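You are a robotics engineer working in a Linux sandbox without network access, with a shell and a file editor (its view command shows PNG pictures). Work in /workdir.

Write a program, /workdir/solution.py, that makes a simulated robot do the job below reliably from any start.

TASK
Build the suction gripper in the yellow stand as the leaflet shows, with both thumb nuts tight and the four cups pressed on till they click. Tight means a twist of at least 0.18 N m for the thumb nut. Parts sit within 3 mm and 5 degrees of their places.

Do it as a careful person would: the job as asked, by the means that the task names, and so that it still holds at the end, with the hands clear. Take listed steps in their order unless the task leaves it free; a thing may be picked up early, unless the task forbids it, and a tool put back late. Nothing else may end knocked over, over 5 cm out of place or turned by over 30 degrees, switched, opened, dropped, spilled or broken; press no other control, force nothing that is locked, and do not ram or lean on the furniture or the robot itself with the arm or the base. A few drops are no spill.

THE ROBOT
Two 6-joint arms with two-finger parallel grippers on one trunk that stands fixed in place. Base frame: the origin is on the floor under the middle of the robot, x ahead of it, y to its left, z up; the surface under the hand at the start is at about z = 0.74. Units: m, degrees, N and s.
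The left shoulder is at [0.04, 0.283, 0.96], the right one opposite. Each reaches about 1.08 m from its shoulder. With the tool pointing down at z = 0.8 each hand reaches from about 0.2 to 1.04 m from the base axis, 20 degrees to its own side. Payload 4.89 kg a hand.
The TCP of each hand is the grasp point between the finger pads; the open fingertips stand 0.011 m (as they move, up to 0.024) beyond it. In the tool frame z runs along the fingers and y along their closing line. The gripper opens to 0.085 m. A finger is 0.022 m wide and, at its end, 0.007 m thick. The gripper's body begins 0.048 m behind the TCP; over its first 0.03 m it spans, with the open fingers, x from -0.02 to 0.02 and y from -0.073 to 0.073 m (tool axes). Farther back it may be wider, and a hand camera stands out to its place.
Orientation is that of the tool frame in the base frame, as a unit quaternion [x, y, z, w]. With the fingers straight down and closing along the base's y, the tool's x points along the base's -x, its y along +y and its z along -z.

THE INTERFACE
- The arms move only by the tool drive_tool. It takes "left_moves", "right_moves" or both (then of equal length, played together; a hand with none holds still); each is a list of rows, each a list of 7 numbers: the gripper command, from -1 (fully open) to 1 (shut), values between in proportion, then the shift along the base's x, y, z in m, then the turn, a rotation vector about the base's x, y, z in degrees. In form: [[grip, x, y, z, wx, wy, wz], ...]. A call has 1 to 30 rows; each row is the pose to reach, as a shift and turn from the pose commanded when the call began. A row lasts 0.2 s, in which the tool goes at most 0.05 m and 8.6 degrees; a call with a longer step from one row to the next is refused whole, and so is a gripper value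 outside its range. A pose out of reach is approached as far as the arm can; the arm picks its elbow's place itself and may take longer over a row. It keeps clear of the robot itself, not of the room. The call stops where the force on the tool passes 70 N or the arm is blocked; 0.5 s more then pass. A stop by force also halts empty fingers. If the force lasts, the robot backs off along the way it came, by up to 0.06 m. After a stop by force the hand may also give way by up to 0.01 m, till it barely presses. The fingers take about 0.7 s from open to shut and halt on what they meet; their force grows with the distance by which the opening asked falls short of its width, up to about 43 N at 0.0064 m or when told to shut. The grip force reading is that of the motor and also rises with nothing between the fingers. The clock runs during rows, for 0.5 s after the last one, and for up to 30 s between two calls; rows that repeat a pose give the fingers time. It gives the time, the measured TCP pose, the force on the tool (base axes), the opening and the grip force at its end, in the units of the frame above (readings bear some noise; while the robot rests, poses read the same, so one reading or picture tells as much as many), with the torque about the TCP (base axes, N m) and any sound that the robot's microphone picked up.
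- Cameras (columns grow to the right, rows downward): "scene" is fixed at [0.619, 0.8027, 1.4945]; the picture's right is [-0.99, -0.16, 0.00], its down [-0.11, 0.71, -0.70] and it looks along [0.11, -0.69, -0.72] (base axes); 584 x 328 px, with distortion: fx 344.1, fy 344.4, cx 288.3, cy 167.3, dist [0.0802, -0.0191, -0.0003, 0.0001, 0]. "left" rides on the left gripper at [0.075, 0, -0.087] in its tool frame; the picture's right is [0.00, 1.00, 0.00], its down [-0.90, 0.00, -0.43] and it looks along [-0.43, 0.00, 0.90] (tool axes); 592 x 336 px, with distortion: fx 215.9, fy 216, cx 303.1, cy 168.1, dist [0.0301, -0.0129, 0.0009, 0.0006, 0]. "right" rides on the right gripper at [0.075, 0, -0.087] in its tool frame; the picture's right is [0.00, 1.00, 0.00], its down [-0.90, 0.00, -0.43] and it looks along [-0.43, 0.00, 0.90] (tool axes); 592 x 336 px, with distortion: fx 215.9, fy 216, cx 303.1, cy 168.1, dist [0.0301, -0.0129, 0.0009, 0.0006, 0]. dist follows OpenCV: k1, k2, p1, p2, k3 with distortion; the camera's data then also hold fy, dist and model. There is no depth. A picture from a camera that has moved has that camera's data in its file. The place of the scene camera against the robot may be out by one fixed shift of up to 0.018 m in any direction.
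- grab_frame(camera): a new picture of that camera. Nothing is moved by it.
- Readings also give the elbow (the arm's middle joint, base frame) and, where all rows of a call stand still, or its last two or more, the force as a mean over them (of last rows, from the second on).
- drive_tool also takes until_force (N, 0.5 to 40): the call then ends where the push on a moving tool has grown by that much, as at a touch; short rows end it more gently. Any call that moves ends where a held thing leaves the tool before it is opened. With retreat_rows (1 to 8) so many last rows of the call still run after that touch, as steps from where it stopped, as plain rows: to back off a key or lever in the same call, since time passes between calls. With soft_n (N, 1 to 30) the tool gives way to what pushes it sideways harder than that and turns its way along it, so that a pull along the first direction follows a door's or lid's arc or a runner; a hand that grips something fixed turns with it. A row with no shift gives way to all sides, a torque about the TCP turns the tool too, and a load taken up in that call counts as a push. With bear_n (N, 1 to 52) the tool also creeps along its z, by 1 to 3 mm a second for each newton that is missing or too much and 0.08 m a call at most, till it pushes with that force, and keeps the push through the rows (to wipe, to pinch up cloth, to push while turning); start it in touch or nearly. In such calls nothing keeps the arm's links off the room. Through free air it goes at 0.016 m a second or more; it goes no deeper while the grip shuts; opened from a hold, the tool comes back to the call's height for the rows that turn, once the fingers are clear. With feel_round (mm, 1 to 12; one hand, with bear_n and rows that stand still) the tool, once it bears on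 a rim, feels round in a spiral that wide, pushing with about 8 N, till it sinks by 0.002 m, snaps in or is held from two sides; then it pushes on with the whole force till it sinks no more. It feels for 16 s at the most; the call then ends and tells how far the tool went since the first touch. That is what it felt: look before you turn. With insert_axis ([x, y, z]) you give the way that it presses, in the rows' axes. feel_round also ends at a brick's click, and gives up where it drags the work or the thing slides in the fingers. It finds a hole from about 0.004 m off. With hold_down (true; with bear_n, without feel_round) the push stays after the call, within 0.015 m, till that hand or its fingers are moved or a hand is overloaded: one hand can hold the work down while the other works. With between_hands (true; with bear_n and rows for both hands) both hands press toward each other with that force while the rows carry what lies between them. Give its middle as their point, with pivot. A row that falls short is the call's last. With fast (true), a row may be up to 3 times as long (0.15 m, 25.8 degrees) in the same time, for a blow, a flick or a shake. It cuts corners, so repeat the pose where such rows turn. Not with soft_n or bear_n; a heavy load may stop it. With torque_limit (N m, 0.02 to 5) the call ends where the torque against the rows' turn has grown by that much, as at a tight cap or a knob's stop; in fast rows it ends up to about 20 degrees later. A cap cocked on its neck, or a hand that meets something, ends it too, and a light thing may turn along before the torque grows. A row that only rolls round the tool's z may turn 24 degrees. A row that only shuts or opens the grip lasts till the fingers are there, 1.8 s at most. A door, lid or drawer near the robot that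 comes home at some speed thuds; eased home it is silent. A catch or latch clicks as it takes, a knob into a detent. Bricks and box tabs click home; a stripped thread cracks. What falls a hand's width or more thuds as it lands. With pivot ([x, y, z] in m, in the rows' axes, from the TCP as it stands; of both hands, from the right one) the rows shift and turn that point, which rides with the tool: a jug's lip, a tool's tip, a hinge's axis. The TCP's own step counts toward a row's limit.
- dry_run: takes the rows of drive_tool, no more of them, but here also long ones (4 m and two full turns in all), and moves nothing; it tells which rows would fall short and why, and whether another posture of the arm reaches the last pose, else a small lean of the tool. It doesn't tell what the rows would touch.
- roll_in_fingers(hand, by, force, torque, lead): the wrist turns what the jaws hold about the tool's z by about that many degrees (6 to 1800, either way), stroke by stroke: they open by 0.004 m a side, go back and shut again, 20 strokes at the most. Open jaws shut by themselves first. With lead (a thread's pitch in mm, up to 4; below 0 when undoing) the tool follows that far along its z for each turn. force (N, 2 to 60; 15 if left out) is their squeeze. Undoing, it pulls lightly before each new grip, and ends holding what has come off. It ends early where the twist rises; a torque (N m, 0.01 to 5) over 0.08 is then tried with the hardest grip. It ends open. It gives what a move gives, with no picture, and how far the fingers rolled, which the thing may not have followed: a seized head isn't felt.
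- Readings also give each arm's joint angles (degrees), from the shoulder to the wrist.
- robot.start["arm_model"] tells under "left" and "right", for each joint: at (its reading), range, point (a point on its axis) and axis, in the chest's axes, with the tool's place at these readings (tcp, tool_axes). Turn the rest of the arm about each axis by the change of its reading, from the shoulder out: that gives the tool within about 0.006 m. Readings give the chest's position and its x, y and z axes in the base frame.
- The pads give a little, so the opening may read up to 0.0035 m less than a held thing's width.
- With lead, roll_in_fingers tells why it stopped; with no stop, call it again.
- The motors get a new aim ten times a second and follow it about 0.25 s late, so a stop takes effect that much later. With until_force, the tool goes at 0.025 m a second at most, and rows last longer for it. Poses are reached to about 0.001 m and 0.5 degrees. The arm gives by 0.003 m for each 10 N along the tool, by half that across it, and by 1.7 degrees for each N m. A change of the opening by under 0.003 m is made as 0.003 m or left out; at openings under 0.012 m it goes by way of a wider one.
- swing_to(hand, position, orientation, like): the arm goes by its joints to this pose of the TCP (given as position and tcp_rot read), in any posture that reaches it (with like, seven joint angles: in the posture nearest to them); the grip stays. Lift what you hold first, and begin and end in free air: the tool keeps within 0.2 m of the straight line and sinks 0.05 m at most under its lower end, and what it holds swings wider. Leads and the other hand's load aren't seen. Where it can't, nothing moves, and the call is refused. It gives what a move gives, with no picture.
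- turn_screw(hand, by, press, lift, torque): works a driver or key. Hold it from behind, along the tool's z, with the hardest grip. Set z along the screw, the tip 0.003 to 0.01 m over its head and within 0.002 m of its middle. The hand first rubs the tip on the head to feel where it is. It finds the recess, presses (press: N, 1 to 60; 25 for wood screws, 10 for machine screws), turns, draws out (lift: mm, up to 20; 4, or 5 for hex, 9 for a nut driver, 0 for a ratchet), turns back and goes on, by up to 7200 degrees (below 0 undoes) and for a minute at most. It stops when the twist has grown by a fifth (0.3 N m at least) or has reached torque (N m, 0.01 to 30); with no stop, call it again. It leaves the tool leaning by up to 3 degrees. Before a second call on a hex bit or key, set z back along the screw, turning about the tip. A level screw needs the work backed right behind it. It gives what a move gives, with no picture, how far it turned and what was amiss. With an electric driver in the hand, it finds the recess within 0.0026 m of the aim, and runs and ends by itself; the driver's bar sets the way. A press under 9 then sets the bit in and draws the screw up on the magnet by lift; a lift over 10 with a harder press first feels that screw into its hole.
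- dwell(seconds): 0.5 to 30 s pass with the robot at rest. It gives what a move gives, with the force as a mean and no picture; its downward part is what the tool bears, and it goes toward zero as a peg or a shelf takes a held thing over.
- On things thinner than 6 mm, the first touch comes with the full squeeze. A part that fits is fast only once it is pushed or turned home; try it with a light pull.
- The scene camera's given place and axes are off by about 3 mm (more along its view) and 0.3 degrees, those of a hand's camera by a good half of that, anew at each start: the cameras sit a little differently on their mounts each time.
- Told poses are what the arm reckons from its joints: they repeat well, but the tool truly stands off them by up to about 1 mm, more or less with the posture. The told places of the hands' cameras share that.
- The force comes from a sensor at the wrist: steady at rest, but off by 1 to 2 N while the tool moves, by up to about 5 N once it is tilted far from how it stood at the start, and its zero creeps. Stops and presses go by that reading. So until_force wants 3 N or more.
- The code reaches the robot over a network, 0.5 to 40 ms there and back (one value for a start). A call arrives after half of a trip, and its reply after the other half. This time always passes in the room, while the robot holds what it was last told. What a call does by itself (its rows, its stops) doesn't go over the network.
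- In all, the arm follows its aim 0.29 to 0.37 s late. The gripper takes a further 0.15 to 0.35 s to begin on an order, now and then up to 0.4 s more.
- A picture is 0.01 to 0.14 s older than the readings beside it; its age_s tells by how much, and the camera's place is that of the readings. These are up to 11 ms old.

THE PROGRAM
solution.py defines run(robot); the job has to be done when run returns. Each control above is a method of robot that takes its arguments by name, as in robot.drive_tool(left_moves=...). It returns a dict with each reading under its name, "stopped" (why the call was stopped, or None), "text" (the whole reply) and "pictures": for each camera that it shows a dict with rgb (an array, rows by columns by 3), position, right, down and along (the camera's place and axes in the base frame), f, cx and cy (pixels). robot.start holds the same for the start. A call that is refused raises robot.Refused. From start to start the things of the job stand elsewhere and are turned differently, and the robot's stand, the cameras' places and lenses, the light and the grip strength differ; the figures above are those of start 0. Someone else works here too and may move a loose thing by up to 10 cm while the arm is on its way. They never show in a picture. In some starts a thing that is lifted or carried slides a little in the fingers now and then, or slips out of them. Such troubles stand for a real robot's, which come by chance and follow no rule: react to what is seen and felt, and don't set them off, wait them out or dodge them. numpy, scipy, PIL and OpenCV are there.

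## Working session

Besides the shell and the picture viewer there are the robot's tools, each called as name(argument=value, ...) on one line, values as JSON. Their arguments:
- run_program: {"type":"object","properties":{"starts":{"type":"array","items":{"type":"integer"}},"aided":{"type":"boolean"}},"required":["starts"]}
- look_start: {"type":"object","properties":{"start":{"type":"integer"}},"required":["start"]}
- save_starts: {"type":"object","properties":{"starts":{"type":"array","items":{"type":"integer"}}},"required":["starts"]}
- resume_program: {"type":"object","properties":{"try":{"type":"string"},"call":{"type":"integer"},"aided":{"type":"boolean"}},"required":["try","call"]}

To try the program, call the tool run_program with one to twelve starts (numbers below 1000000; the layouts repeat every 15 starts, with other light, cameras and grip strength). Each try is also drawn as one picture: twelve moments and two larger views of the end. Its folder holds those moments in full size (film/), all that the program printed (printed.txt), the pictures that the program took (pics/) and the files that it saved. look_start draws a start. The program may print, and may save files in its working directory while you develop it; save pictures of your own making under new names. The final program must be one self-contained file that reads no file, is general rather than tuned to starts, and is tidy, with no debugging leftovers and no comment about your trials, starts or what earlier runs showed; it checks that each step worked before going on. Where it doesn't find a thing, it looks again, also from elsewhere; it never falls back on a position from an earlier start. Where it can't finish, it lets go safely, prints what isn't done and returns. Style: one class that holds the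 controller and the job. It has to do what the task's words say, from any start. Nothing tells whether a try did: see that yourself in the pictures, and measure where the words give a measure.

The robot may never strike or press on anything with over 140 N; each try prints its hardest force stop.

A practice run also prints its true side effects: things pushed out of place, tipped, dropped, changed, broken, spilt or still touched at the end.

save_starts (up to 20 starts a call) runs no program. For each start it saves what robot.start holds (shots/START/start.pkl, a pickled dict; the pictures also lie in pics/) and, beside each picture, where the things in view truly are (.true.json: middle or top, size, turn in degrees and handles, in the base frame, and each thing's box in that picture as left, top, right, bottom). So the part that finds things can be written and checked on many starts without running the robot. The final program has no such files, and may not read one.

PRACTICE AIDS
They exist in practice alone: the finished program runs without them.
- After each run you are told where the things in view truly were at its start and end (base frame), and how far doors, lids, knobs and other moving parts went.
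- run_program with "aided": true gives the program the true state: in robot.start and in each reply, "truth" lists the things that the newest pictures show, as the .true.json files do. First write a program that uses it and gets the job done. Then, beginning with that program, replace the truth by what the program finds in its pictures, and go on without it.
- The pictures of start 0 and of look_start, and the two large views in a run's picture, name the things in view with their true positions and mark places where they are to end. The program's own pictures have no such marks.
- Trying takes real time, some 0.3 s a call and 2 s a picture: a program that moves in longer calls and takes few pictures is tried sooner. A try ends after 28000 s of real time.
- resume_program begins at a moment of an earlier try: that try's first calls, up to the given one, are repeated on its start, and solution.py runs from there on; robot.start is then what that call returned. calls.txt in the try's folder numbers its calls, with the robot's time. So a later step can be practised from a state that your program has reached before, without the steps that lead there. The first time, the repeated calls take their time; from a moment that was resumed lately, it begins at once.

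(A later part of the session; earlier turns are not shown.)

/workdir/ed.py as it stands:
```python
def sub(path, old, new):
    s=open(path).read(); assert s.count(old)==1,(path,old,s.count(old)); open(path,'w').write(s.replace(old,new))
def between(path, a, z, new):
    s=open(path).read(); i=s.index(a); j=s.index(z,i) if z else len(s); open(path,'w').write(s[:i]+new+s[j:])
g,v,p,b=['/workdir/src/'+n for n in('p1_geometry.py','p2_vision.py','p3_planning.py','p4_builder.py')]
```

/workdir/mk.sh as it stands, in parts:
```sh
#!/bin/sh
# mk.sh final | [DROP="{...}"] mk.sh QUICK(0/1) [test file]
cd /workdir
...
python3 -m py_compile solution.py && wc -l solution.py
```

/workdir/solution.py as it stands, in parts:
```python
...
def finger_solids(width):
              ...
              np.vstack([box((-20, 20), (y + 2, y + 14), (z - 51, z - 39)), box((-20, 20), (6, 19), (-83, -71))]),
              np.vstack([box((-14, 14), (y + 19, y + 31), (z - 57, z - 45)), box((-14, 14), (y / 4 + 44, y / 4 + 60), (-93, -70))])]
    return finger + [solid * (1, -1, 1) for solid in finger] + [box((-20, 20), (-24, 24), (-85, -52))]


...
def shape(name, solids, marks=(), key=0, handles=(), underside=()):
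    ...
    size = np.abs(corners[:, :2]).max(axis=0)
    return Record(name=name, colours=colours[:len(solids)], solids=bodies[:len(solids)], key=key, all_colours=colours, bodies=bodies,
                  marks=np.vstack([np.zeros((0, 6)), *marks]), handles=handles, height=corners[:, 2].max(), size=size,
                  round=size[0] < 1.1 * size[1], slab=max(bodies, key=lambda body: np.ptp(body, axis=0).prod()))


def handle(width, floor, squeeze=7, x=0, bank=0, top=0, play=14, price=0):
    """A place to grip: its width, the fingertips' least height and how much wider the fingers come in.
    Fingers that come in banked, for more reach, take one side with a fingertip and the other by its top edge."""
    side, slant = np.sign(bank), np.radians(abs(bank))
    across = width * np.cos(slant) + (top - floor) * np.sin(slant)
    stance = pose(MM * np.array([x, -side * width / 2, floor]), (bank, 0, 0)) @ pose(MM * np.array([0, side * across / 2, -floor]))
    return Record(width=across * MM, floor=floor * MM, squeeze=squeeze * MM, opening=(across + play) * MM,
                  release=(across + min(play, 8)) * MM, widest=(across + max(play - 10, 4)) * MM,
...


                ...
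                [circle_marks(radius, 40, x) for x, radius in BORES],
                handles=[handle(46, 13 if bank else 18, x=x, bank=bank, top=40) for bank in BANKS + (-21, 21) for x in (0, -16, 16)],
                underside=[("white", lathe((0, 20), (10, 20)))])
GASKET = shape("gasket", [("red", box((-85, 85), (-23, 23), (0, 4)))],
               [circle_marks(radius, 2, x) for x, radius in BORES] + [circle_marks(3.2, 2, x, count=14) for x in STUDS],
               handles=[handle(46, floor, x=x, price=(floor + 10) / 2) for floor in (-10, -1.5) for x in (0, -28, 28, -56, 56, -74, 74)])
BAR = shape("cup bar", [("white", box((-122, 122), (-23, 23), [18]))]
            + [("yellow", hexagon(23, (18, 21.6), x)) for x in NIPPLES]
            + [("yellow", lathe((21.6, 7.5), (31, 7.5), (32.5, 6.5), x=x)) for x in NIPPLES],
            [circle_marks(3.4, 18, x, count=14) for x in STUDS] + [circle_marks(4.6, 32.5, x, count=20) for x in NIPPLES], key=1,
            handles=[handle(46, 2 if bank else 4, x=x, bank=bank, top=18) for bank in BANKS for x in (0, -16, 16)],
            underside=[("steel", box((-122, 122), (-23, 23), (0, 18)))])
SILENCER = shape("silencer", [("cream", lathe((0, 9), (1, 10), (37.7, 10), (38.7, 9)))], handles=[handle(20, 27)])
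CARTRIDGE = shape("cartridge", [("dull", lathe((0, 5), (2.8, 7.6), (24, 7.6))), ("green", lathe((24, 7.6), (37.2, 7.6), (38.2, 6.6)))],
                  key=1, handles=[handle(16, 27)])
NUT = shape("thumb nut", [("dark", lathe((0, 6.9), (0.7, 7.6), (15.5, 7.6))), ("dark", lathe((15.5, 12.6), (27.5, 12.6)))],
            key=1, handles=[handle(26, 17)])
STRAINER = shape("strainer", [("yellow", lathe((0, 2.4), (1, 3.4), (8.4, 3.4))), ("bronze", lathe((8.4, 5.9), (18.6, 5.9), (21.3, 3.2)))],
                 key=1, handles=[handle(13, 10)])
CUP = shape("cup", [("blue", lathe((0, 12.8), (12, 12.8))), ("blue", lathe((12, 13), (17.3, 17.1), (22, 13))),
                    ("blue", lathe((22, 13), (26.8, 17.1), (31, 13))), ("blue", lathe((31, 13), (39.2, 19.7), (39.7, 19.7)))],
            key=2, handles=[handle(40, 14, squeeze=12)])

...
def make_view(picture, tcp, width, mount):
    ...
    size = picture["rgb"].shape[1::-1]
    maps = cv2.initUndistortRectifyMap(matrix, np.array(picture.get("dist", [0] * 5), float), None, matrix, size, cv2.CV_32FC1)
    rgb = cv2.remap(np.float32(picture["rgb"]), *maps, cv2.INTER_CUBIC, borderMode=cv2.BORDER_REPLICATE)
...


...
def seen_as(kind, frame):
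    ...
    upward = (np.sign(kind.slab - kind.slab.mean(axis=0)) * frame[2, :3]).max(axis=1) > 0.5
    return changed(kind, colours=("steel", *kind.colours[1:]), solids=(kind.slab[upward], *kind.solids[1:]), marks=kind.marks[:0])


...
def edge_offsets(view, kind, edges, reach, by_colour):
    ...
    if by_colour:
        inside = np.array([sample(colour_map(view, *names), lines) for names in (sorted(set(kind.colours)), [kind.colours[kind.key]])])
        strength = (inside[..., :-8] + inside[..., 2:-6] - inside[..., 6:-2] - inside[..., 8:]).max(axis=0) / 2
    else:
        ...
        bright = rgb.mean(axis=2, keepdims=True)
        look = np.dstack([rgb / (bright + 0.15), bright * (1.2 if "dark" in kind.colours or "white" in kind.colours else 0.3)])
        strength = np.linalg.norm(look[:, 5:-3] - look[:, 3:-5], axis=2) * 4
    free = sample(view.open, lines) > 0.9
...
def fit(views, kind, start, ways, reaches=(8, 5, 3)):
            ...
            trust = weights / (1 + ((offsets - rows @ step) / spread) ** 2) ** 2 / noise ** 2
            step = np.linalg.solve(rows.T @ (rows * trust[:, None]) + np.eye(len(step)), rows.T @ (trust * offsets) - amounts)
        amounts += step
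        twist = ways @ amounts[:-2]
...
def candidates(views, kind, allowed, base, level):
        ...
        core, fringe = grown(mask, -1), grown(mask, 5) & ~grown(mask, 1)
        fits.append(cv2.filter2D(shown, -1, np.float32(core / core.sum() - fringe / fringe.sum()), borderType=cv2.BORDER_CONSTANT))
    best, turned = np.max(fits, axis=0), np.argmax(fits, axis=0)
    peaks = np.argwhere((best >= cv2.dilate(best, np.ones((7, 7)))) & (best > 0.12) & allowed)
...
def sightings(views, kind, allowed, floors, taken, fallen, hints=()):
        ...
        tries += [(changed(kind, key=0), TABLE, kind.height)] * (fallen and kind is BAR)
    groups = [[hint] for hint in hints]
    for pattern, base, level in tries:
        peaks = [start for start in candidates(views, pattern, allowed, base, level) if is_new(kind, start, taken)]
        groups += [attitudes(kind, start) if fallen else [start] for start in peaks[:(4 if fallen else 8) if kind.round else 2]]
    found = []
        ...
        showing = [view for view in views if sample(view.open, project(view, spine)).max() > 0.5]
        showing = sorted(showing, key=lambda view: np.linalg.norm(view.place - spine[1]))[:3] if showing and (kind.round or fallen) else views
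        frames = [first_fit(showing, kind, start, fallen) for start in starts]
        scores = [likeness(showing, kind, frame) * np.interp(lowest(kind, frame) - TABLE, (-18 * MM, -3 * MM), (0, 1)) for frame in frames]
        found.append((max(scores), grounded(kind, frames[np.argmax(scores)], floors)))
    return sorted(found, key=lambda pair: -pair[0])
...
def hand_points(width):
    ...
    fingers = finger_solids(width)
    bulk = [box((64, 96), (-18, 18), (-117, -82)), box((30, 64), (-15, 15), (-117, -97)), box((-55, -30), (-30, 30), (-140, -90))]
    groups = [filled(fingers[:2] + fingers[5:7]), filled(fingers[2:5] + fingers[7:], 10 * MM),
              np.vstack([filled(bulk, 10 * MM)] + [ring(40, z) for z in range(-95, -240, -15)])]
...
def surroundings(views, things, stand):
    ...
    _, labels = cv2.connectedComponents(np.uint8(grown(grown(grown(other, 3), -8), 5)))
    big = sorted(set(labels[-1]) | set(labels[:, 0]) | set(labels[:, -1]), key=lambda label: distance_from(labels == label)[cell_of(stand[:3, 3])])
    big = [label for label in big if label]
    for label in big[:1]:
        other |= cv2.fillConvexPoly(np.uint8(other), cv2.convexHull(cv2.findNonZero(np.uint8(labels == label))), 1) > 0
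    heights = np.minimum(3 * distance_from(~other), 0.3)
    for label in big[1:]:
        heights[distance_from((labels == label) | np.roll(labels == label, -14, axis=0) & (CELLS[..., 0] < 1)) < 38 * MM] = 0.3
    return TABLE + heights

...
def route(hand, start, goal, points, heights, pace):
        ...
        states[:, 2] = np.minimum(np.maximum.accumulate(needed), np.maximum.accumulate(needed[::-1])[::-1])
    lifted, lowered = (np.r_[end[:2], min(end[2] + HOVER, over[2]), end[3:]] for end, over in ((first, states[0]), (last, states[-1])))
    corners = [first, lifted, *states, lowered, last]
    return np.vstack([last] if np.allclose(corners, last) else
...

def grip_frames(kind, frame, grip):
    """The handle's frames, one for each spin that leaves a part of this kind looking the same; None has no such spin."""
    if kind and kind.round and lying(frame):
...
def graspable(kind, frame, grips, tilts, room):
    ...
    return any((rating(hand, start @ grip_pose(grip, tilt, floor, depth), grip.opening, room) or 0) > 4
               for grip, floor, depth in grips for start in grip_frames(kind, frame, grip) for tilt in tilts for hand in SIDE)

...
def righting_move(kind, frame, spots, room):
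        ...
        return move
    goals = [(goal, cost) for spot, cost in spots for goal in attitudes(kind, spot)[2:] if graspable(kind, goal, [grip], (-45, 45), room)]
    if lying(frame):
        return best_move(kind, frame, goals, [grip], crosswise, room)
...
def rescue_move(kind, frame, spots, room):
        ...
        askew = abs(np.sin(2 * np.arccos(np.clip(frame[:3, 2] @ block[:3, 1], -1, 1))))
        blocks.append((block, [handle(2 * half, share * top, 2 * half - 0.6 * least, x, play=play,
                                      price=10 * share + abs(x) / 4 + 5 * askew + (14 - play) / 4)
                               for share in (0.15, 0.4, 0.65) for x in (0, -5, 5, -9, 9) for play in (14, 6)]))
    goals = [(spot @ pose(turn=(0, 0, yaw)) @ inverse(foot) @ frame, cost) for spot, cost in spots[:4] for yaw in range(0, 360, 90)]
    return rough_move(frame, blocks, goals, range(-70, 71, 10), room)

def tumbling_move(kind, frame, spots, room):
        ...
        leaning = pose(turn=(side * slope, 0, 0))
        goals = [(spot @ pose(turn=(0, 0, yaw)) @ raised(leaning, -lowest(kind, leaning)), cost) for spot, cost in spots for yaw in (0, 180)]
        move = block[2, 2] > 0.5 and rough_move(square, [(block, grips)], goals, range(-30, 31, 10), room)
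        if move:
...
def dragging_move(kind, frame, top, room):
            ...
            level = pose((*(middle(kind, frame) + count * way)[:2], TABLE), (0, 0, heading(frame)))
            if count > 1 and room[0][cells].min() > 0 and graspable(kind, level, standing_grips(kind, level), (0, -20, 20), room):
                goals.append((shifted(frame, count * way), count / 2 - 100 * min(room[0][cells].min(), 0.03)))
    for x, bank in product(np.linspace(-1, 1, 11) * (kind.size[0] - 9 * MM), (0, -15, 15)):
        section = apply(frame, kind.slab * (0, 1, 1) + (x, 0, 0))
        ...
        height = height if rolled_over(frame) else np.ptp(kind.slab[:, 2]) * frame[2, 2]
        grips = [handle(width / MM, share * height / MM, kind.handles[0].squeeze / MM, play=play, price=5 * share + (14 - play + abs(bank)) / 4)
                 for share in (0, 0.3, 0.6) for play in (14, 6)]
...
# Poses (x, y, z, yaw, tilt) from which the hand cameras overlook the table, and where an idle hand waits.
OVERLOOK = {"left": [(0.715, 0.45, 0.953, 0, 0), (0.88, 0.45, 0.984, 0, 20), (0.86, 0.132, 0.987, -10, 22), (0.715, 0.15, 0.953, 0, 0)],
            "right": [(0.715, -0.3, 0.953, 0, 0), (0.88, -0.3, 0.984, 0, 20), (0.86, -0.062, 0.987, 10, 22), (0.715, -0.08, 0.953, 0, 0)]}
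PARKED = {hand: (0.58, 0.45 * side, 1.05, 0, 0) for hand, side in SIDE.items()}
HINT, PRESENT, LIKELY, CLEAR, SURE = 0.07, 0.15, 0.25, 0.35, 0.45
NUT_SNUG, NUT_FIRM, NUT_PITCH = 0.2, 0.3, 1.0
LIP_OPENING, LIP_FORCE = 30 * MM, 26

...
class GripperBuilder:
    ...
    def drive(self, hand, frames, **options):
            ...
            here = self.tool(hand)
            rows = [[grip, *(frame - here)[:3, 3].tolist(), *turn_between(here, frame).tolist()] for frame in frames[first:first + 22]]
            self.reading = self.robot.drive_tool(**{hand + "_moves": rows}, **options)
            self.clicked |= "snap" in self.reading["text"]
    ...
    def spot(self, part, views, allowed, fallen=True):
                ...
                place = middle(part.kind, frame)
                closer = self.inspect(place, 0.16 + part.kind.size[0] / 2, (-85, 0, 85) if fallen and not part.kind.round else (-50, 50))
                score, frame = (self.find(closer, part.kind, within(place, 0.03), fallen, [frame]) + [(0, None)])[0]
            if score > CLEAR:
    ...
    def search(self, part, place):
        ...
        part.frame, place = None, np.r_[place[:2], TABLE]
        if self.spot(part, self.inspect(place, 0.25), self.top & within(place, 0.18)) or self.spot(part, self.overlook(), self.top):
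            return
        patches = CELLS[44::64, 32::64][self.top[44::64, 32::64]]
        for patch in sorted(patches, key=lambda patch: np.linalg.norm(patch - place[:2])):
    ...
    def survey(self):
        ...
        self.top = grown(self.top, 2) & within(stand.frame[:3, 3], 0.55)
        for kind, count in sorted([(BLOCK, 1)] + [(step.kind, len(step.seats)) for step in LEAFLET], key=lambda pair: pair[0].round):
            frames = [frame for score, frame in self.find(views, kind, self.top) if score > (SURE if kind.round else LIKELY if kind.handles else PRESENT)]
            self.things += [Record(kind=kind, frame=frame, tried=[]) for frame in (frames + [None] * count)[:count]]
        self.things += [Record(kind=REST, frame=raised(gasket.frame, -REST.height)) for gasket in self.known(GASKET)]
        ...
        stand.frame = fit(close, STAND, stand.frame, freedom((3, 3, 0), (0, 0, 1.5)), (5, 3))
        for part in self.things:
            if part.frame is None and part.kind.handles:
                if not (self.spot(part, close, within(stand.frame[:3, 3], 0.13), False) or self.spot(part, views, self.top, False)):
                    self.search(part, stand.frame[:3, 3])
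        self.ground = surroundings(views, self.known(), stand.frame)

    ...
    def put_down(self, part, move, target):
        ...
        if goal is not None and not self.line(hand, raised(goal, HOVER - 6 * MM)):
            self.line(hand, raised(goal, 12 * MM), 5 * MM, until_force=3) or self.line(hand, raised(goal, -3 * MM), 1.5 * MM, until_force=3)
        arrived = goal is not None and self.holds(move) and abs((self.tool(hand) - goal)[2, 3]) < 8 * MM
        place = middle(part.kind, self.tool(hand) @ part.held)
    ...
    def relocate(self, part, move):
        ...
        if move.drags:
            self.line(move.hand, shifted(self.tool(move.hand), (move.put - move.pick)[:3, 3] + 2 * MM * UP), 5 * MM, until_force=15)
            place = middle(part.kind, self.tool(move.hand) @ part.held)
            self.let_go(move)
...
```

```bash
cd /workdir && cp -r src src_old6 && python3 - <<'E'
from ed import *
# geometry
sub(g,'''              np.vstack([box((-14, 14), (y + 19, y + 31), (z - 57, z - 45)), box((-14, 14), (y / 4 + 44, y / 4 + 60), (-93, -70))])]''',
'''              np.vstack([box((-14, 14), (y + 19, y + 31), (z - 57, z - 45)),
                         box((-14, 14), (y / 4 + 44, y / 4 + 60), (-93, -70))])]''')
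between(g,"    return Record(name=name, colours","\n\n\ndef handle",'''    return Record(name=name, colours=colours[:len(solids)], solids=bodies[:len(solids)], key=key,
                  all_colours=colours, bodies=bodies, marks=np.vstack([np.zeros((0, 6)), *marks]), handles=handles,
                  height=corners[:, 2].max(), size=size, round=size[0] < 1.1 * size[1],
                  slab=max(bodies, key=lambda body: np.ptp(body, axis=0).prod()))''')
sub(g,'''    stance = pose(MM * np.array([x, -side * width / 2, floor]), (bank, 0, 0)) @ pose(MM * np.array([0, side * across / 2, -floor]))
''','''    fingertip = pose(MM * np.array([x, -side * width / 2, floor]), (bank, 0, 0))
    stance = fingertip @ pose(MM * np.array([0, side * across / 2, -floor]))
''')
sub(g,'''bank=bank, top=40) for bank in BANKS + (-21, 21) for x in (0, -16, 16)],''','''bank=bank, top=40)
                         for bank in BANKS + (-21, 21) for x in (0, -16, 16)],''')
sub(g,'''price=(floor + 10) / 2) for floor''','''price=(floor + 10) / 2)
                        for floor''')
sub(g,'''for x in NIPPLES], key=1,
            handles''','''for x in NIPPLES],
            key=1, handles''')
sub(g,'''CARTRIDGE = shape("cartridge", [("dull", lathe((0, 5), (2.8, 7.6), (24, 7.6))), ("green",''','''CARTRIDGE = shape("cartridge", [("dull", lathe((0, 5), (2.8, 7.6), (24, 7.6))),
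                                ("green",''')
sub(g,'''(15.5, 7.6))), ("dark",''','''(15.5, 7.6))),
                          ("dark",''')
sub(g,'''(8.4, 3.4))), ("bronze",''','''(8.4, 3.4))),
                              ("bronze",''')
sub(g,'''(12, 12.8))), ("blue",''','''(12, 12.8))),
                    ("blue",''')
sub(g,'''(31, 13))), ("blue",''','''(31, 13))),
                    ("blue",''')
# vision
sub(v,'''    maps = cv2.initUndistortRectifyMap(matrix, np.array(picture.get("dist", [0] * 5), float), None,''','''    distortion = np.array(picture.get("dist", [0] * 5), float)
    maps = cv2.initUndistortRectifyMap(matrix, distortion, None,''')
sub(v,'''    return changed(kind, colours=("steel", *kind.colours[1:]), solids=(kind.slab[upward], *kind.solids[1:]), marks=kind.marks[:0])''',
'''    return changed(kind, colours=("steel", *kind.colours[1:]), solids=(kind.slab[upward], *kind.solids[1:]),
                   marks=kind.marks[:0])''')
sub(v,'''        inside = np.array([sample(colour_map(view, *names), lines) for names in (sorted(set(kind.colours)), [kind.colours[kind.key]])])
''','''        palettes = sorted(set(kind.colours)), [kind.colours[kind.key]]
        inside = np.array([sample(colour_map(view, *names), lines) for names in palettes])
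''')
sub(v,'''        look = np.dstack([rgb / (bright + 0.15), bright * (1.2 if "dark" in kind.colours or "white" in kind.colours else 0.3)])
''','''        colourless = "dark" in kind.colours or "white" in kind.colours
        look = np.dstack([rgb / (bright + 0.15), bright * (1.2 if colourless else 0.3)])
''')
sub(v,'''            step = np.linalg.solve(rows.T @ (rows * trust[:, None]) + np.eye(len(step)), rows.T @ (trust * offsets) - amounts)
''','''            stiffness = rows.T @ (rows * trust[:, None]) + np.eye(len(step))
            step = np.linalg.solve(stiffness, rows.T @ (trust * offsets) - amounts)
''')
sub(v,'''        fits.append(cv2.filter2D(shown, -1, np.float32(core / core.sum() - fringe / fringe.sum()), borderType=cv2.BORDER_CONSTANT))
''','''        pattern = np.float32(core / core.sum() - fringe / fringe.sum())
        fits.append(cv2.filter2D(shown, -1, pattern, borderType=cv2.BORDER_CONSTANT))
''')
sub(v,'''    groups = [[hint] for hint in hints]
''','''    groups, most = [[hint] for hint in hints], (4 if fallen else 8) if kind.round else 2
''')
sub(v,"for start in peaks[:(4 if fallen else 8) if kind.round else 2]]","for start in peaks[:most]]")
sub(v,'''        showing = sorted(showing, key=lambda view: np.linalg.norm(view.place - spine[1]))[:3] if showing and (kind.round or fallen) else views
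''','''        showing.sort(key=lambda view: np.linalg.norm(view.place - spine[1]))
        showing = showing[:3] if showing and (kind.round or fallen) else views
''')
sub(v,'''        scores = [likeness(showing, kind, frame) * np.interp(lowest(kind, frame) - TABLE, (-18 * MM, -3 * MM), (0, 1)) for frame in frames]
''','''        not_sunk = np.interp([lowest(kind, frame) - TABLE for frame in frames], (-18 * MM, -3 * MM), (0, 1))
        scores = not_sunk * [likeness(showing, kind, frame) for frame in frames]
''')
# planning
sub(p,'''(-117, -97)), box((-55''','''(-117, -97)),
            box((-55''')
sub(p,'''    big = sorted(set(labels[-1]) | set(labels[:, 0]) | set(labels[:, -1]), key=lambda label: distance_from(labels == label)[cell_of(stand[:3, 3])])
    big = [label for label in big if label]
    for label in big[:1]:
        other |= cv2.fillConvexPoly(np.uint8(other), cv2.convexHull(cv2.findNonZero(np.uint8(labels == label))), 1) > 0
    heights = np.minimum(3 * distance_from(~other), 0.3)
    for label in big[1:]:
        heights[distance_from((labels == label) | np.roll(labels == label, -14, axis=0) & (CELLS[..., 0] < 1)) < 38 * MM] = 0.3
''','''    big = [labels == label for label in {*labels[-1], *labels[:, 0], *labels[:, -1]} if label]
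    big.sort(key=lambda patch: distance_from(patch)[cell_of(stand[:3, 3])])
    for patch in big[:1]:
        other |= cv2.fillConvexPoly(np.uint8(other), cv2.convexHull(cv2.findNonZero(np.uint8(patch))), 1) > 0
    heights = np.minimum(3 * distance_from(~other), 0.3)
    for patch in big[1:]:
        overhang = np.roll(patch, -14, axis=0) & (CELLS[..., 0] < 1)
        heights[distance_from(patch | overhang) < 38 * MM] = 0.3
''')
sub(p,'''end[3:]] for end, over in''','''end[3:]]
                       for end, over in''')
sub(p,'''grip_frames(kind, frame, grip) for tilt in tilts for hand in SIDE)''','''grip_frames(kind, frame, grip)
               for tilt in tilts for hand in SIDE)''')
sub(p,'''attitudes(kind, spot)[2:] if graspable''','''attitudes(kind, spot)[2:]
             if graspable''')
sub(p,'''@ frame, cost) for spot, cost in spots[:4]''','''@ frame, cost)
             for spot, cost in spots[:4]''')
sub(p,'''-lowest(kind, leaning)), cost) for spot''','''-lowest(kind, leaning)), cost)
                 for spot''')
sub(p,'''            if count > 1 and room[0][cells].min() > 0 and graspable(kind, level, standing_grips(kind, level), (0, -20, 20), room):
                goals.append((shifted(frame, count * way), count / 2 - 100 * min(room[0][cells].min(), 0.03)))
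''','''            gap = room[0][cells].min()
            if count > 1 and gap > 0 and graspable(kind, level, standing_grips(kind, level), (0, -20, 20), room):
                goals.append((shifted(frame, count * way), count / 2 - 100 * min(gap, 0.03)))
''')
sub(p,'''play=play, price=5 * share + (14 - play + abs(bank)) / 4)''','''play=play,
                        price=5 * share + (14 - play + abs(bank)) / 4)''')
# builder
between(b,"OVERLOOK = {","PARKED =",'''OVERLOOK = {"left": [(0.715, 0.45, 0.953, 0, 0), (0.88, 0.45, 0.984, 0, 20),
                     (0.86, 0.132, 0.987, -10, 22), (0.715, 0.15, 0.953, 0, 0)],
            "right": [(0.715, -0.3, 0.953, 0, 0), (0.88, -0.3, 0.984, 0, 20),
                      (0.86, -0.062, 0.987, 10, 22), (0.715, -0.08, 0.953, 0, 0)]}
''')
sub(b,"HINT, PRESENT, LIKELY, CLEAR, SURE = 0.07, 0.15, 0.25, 0.35, 0.45\n","HINT, PRESENT, LIKELY, CLEAR, SURE = 0.07, 0.15, 0.25, 0.35, 0.45  # grades of likeness()\n")
sub(b,"NUT_SNUG, NUT_FIRM, NUT_PITCH = 0.2, 0.3, 1.0\n","NUT_SNUG, NUT_FIRM, NUT_PITCH = 0.2, 0.3, 1.0  # N m, N m, mm\n")
sub(b,'''.tolist()] for frame in frames[first:first + 22]]''','''.tolist()]
                    for frame in frames[first:first + 22]]''')
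sub(b,'''                closer = self.inspect(place, 0.16 + part.kind.size[0] / 2, (-85, 0, 85) if fallen and not part.kind.round else (-50, 50))
''','''                yaws = (-85, 0, 85) if fallen and not part.kind.round else (-50, 50)
                closer = self.inspect(place, 0.16 + part.kind.size[0] / 2, yaws)
''')
sub(b,'''        if self.spot(part, self.inspect(place, 0.25), self.top & within(place, 0.18)) or self.spot(part, self.overlook(), self.top):
            return
''','''        if self.spot(part, self.inspect(place, 0.25), self.top & within(place, 0.18)):
            return
        if self.spot(part, self.overlook(), self.top):
            return
''')
sub(b,'''        for kind, count in sorted([(BLOCK, 1)] + [(step.kind, len(step.seats)) for step in LEAFLET], key=lambda pair: pair[0].round):
            frames = [frame for score, frame in self.find(views, kind, self.top) if score > (SURE if kind.round else LIKELY if kind.handles else PRESENT)]
''','''        wanted = [(BLOCK, 1)] + [(step.kind, len(step.seats)) for step in LEAFLET]
        for kind, count in sorted(wanted, key=lambda pair: pair[0].round):
            least = SURE if kind.round else LIKELY if kind.handles else PRESENT
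            frames = [frame for score, frame in self.find(views, kind, self.top) if score > least]
''')
sub(b,'''        for part in self.things:
            if part.frame is None and part.kind.handles:
                if not (self.spot(part, close, within(stand.frame[:3, 3], 0.13), False) or self.spot(part, views, self.top, False)):
                    self.search(part, stand.frame[:3, 3])
''','''        for part in [thing for thing in self.things if thing.frame is None and thing.kind.handles]:
            by_stand = self.spot(part, close, within(stand.frame[:3, 3], 0.13), fallen=False)
            if not (by_stand or self.spot(part, views, self.top, fallen=False)):
                self.search(part, stand.frame[:3, 3])
''')
sub(b,'''            self.line(hand, raised(goal, 12 * MM), 5 * MM, until_force=3) or self.line(hand, raised(goal, -3 * MM), 1.5 * MM, until_force=3)
''','''            if not self.line(hand, raised(goal, 12 * MM), 5 * MM, until_force=3):
                self.line(hand, raised(goal, -3 * MM), 1.5 * MM, until_force=3)
''')
sub(b,'''            self.line(move.hand, shifted(self.tool(move.hand), (move.put - move.pick)[:3, 3] + 2 * MM * UP), 5 * MM, until_force=15)
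''','''            way = (move.put - move.pick)[:3, 3] + 2 * MM * UP
            self.line(move.hand, shifted(self.tool(move.hand), way), 5 * MM, until_force=15)
''')
E
./mk.sh final; awk 'length>120 {print FNR": "$0}' solution.py | cut -c1-170
```

```text
1500 solution.py
78:     """Fingers down, leaning by tilt towards yaw, with the camera on the side they lean away from, and by bank sideways."""
149:     solids = [(c, np.maximum(s, (-1, -1, height))) for c, s in zip(kind.colours, kind.solids) if s[:, 2].max() > height + MM]
155:     return MM * np.array([(x + flats / 3 ** 0.5 * np.cos(a), flats / 3 ** 0.5 * np.sin(a), b) for a in angles for b in z])
159: CRADLE = [box((55, 90), (-28, 28), (8, 12)), np.vstack([box((86, 90), (-34, 34), [12]), box((90, 94), (-34, 34), [34])]),
160:           *[np.vstack([box((55, 86), (24, 28), [12]), box((55, 86), (27, 32), [32])]) * (1, side, 1) for side in (1, -1)]]
181:             [circle_marks(3.4, 18, x, count=14) for x in STUDS] + [circle_marks(4.6, 32.5, x, count=20) for x in NIPPLES],
182:             key=1, handles=[handle(46, 2 if bank else 4, x=x, bank=bank, top=18) for bank in BANKS for x in (0, -16, 16)],
243:     matrix = np.array([[picture["f"], 0, picture["cx"]], [0, picture.get("fy", picture["f"]), picture["cy"]], [0, 0, 1]])
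642:         if TABLE - 0.01 < lowest(kind, frame) < floor + 3 * MM and (floor == TABLE or lowest(kind, frame) > floor - 3 * MM):
805:     """The tool in the frame of a handle: the pads' lowest corner at floor, the other past the axis (by depth, if given)."""
813:     """The handle's frames, one for each spin that leaves a part of this kind looking the same; None has no such spin."""
843:                     best = Record(score=total, hand=hand, grip=grip, pick=pick, put=end @ held, held=inverse(pick) @ frame,
887:     """The move that stands a fallen round part on one of the spots, else one that lays it there so that the next can."""
888:     grip, slanted, crosswise = turning_grip(kind, False), range(-60, 61, 5), [*range(-130, -60, 10), *range(70, 131, 10)]
903:     and leaves it to settle as it will.  The prices vary a little, so that a grip that has failed isn't just repeated."""
995:         move = best_move(kind, frame, [(seat, 0)], standing_grips(kind, frame), range(-step.tilt, step.tilt + 1, 10), room)
1224:         a leaning part they come in along their length, and on a fallen one, which may roll aside, they shut bit by bit."""
1252:             part.frame = fit([view], kind, frame, freedom((2, 0, 0), axes=np.c_[np.cross(across, UP), across, UP]), (4, 3))
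```

```bash
cd /workdir && ./mk.sh final && wc -l solution.py && python3 -m py_compile solution.py && grep -n "dbg\|pickle\|open(" solution.py | head
```

```text
1500 solution.py
1500 solution.py
```

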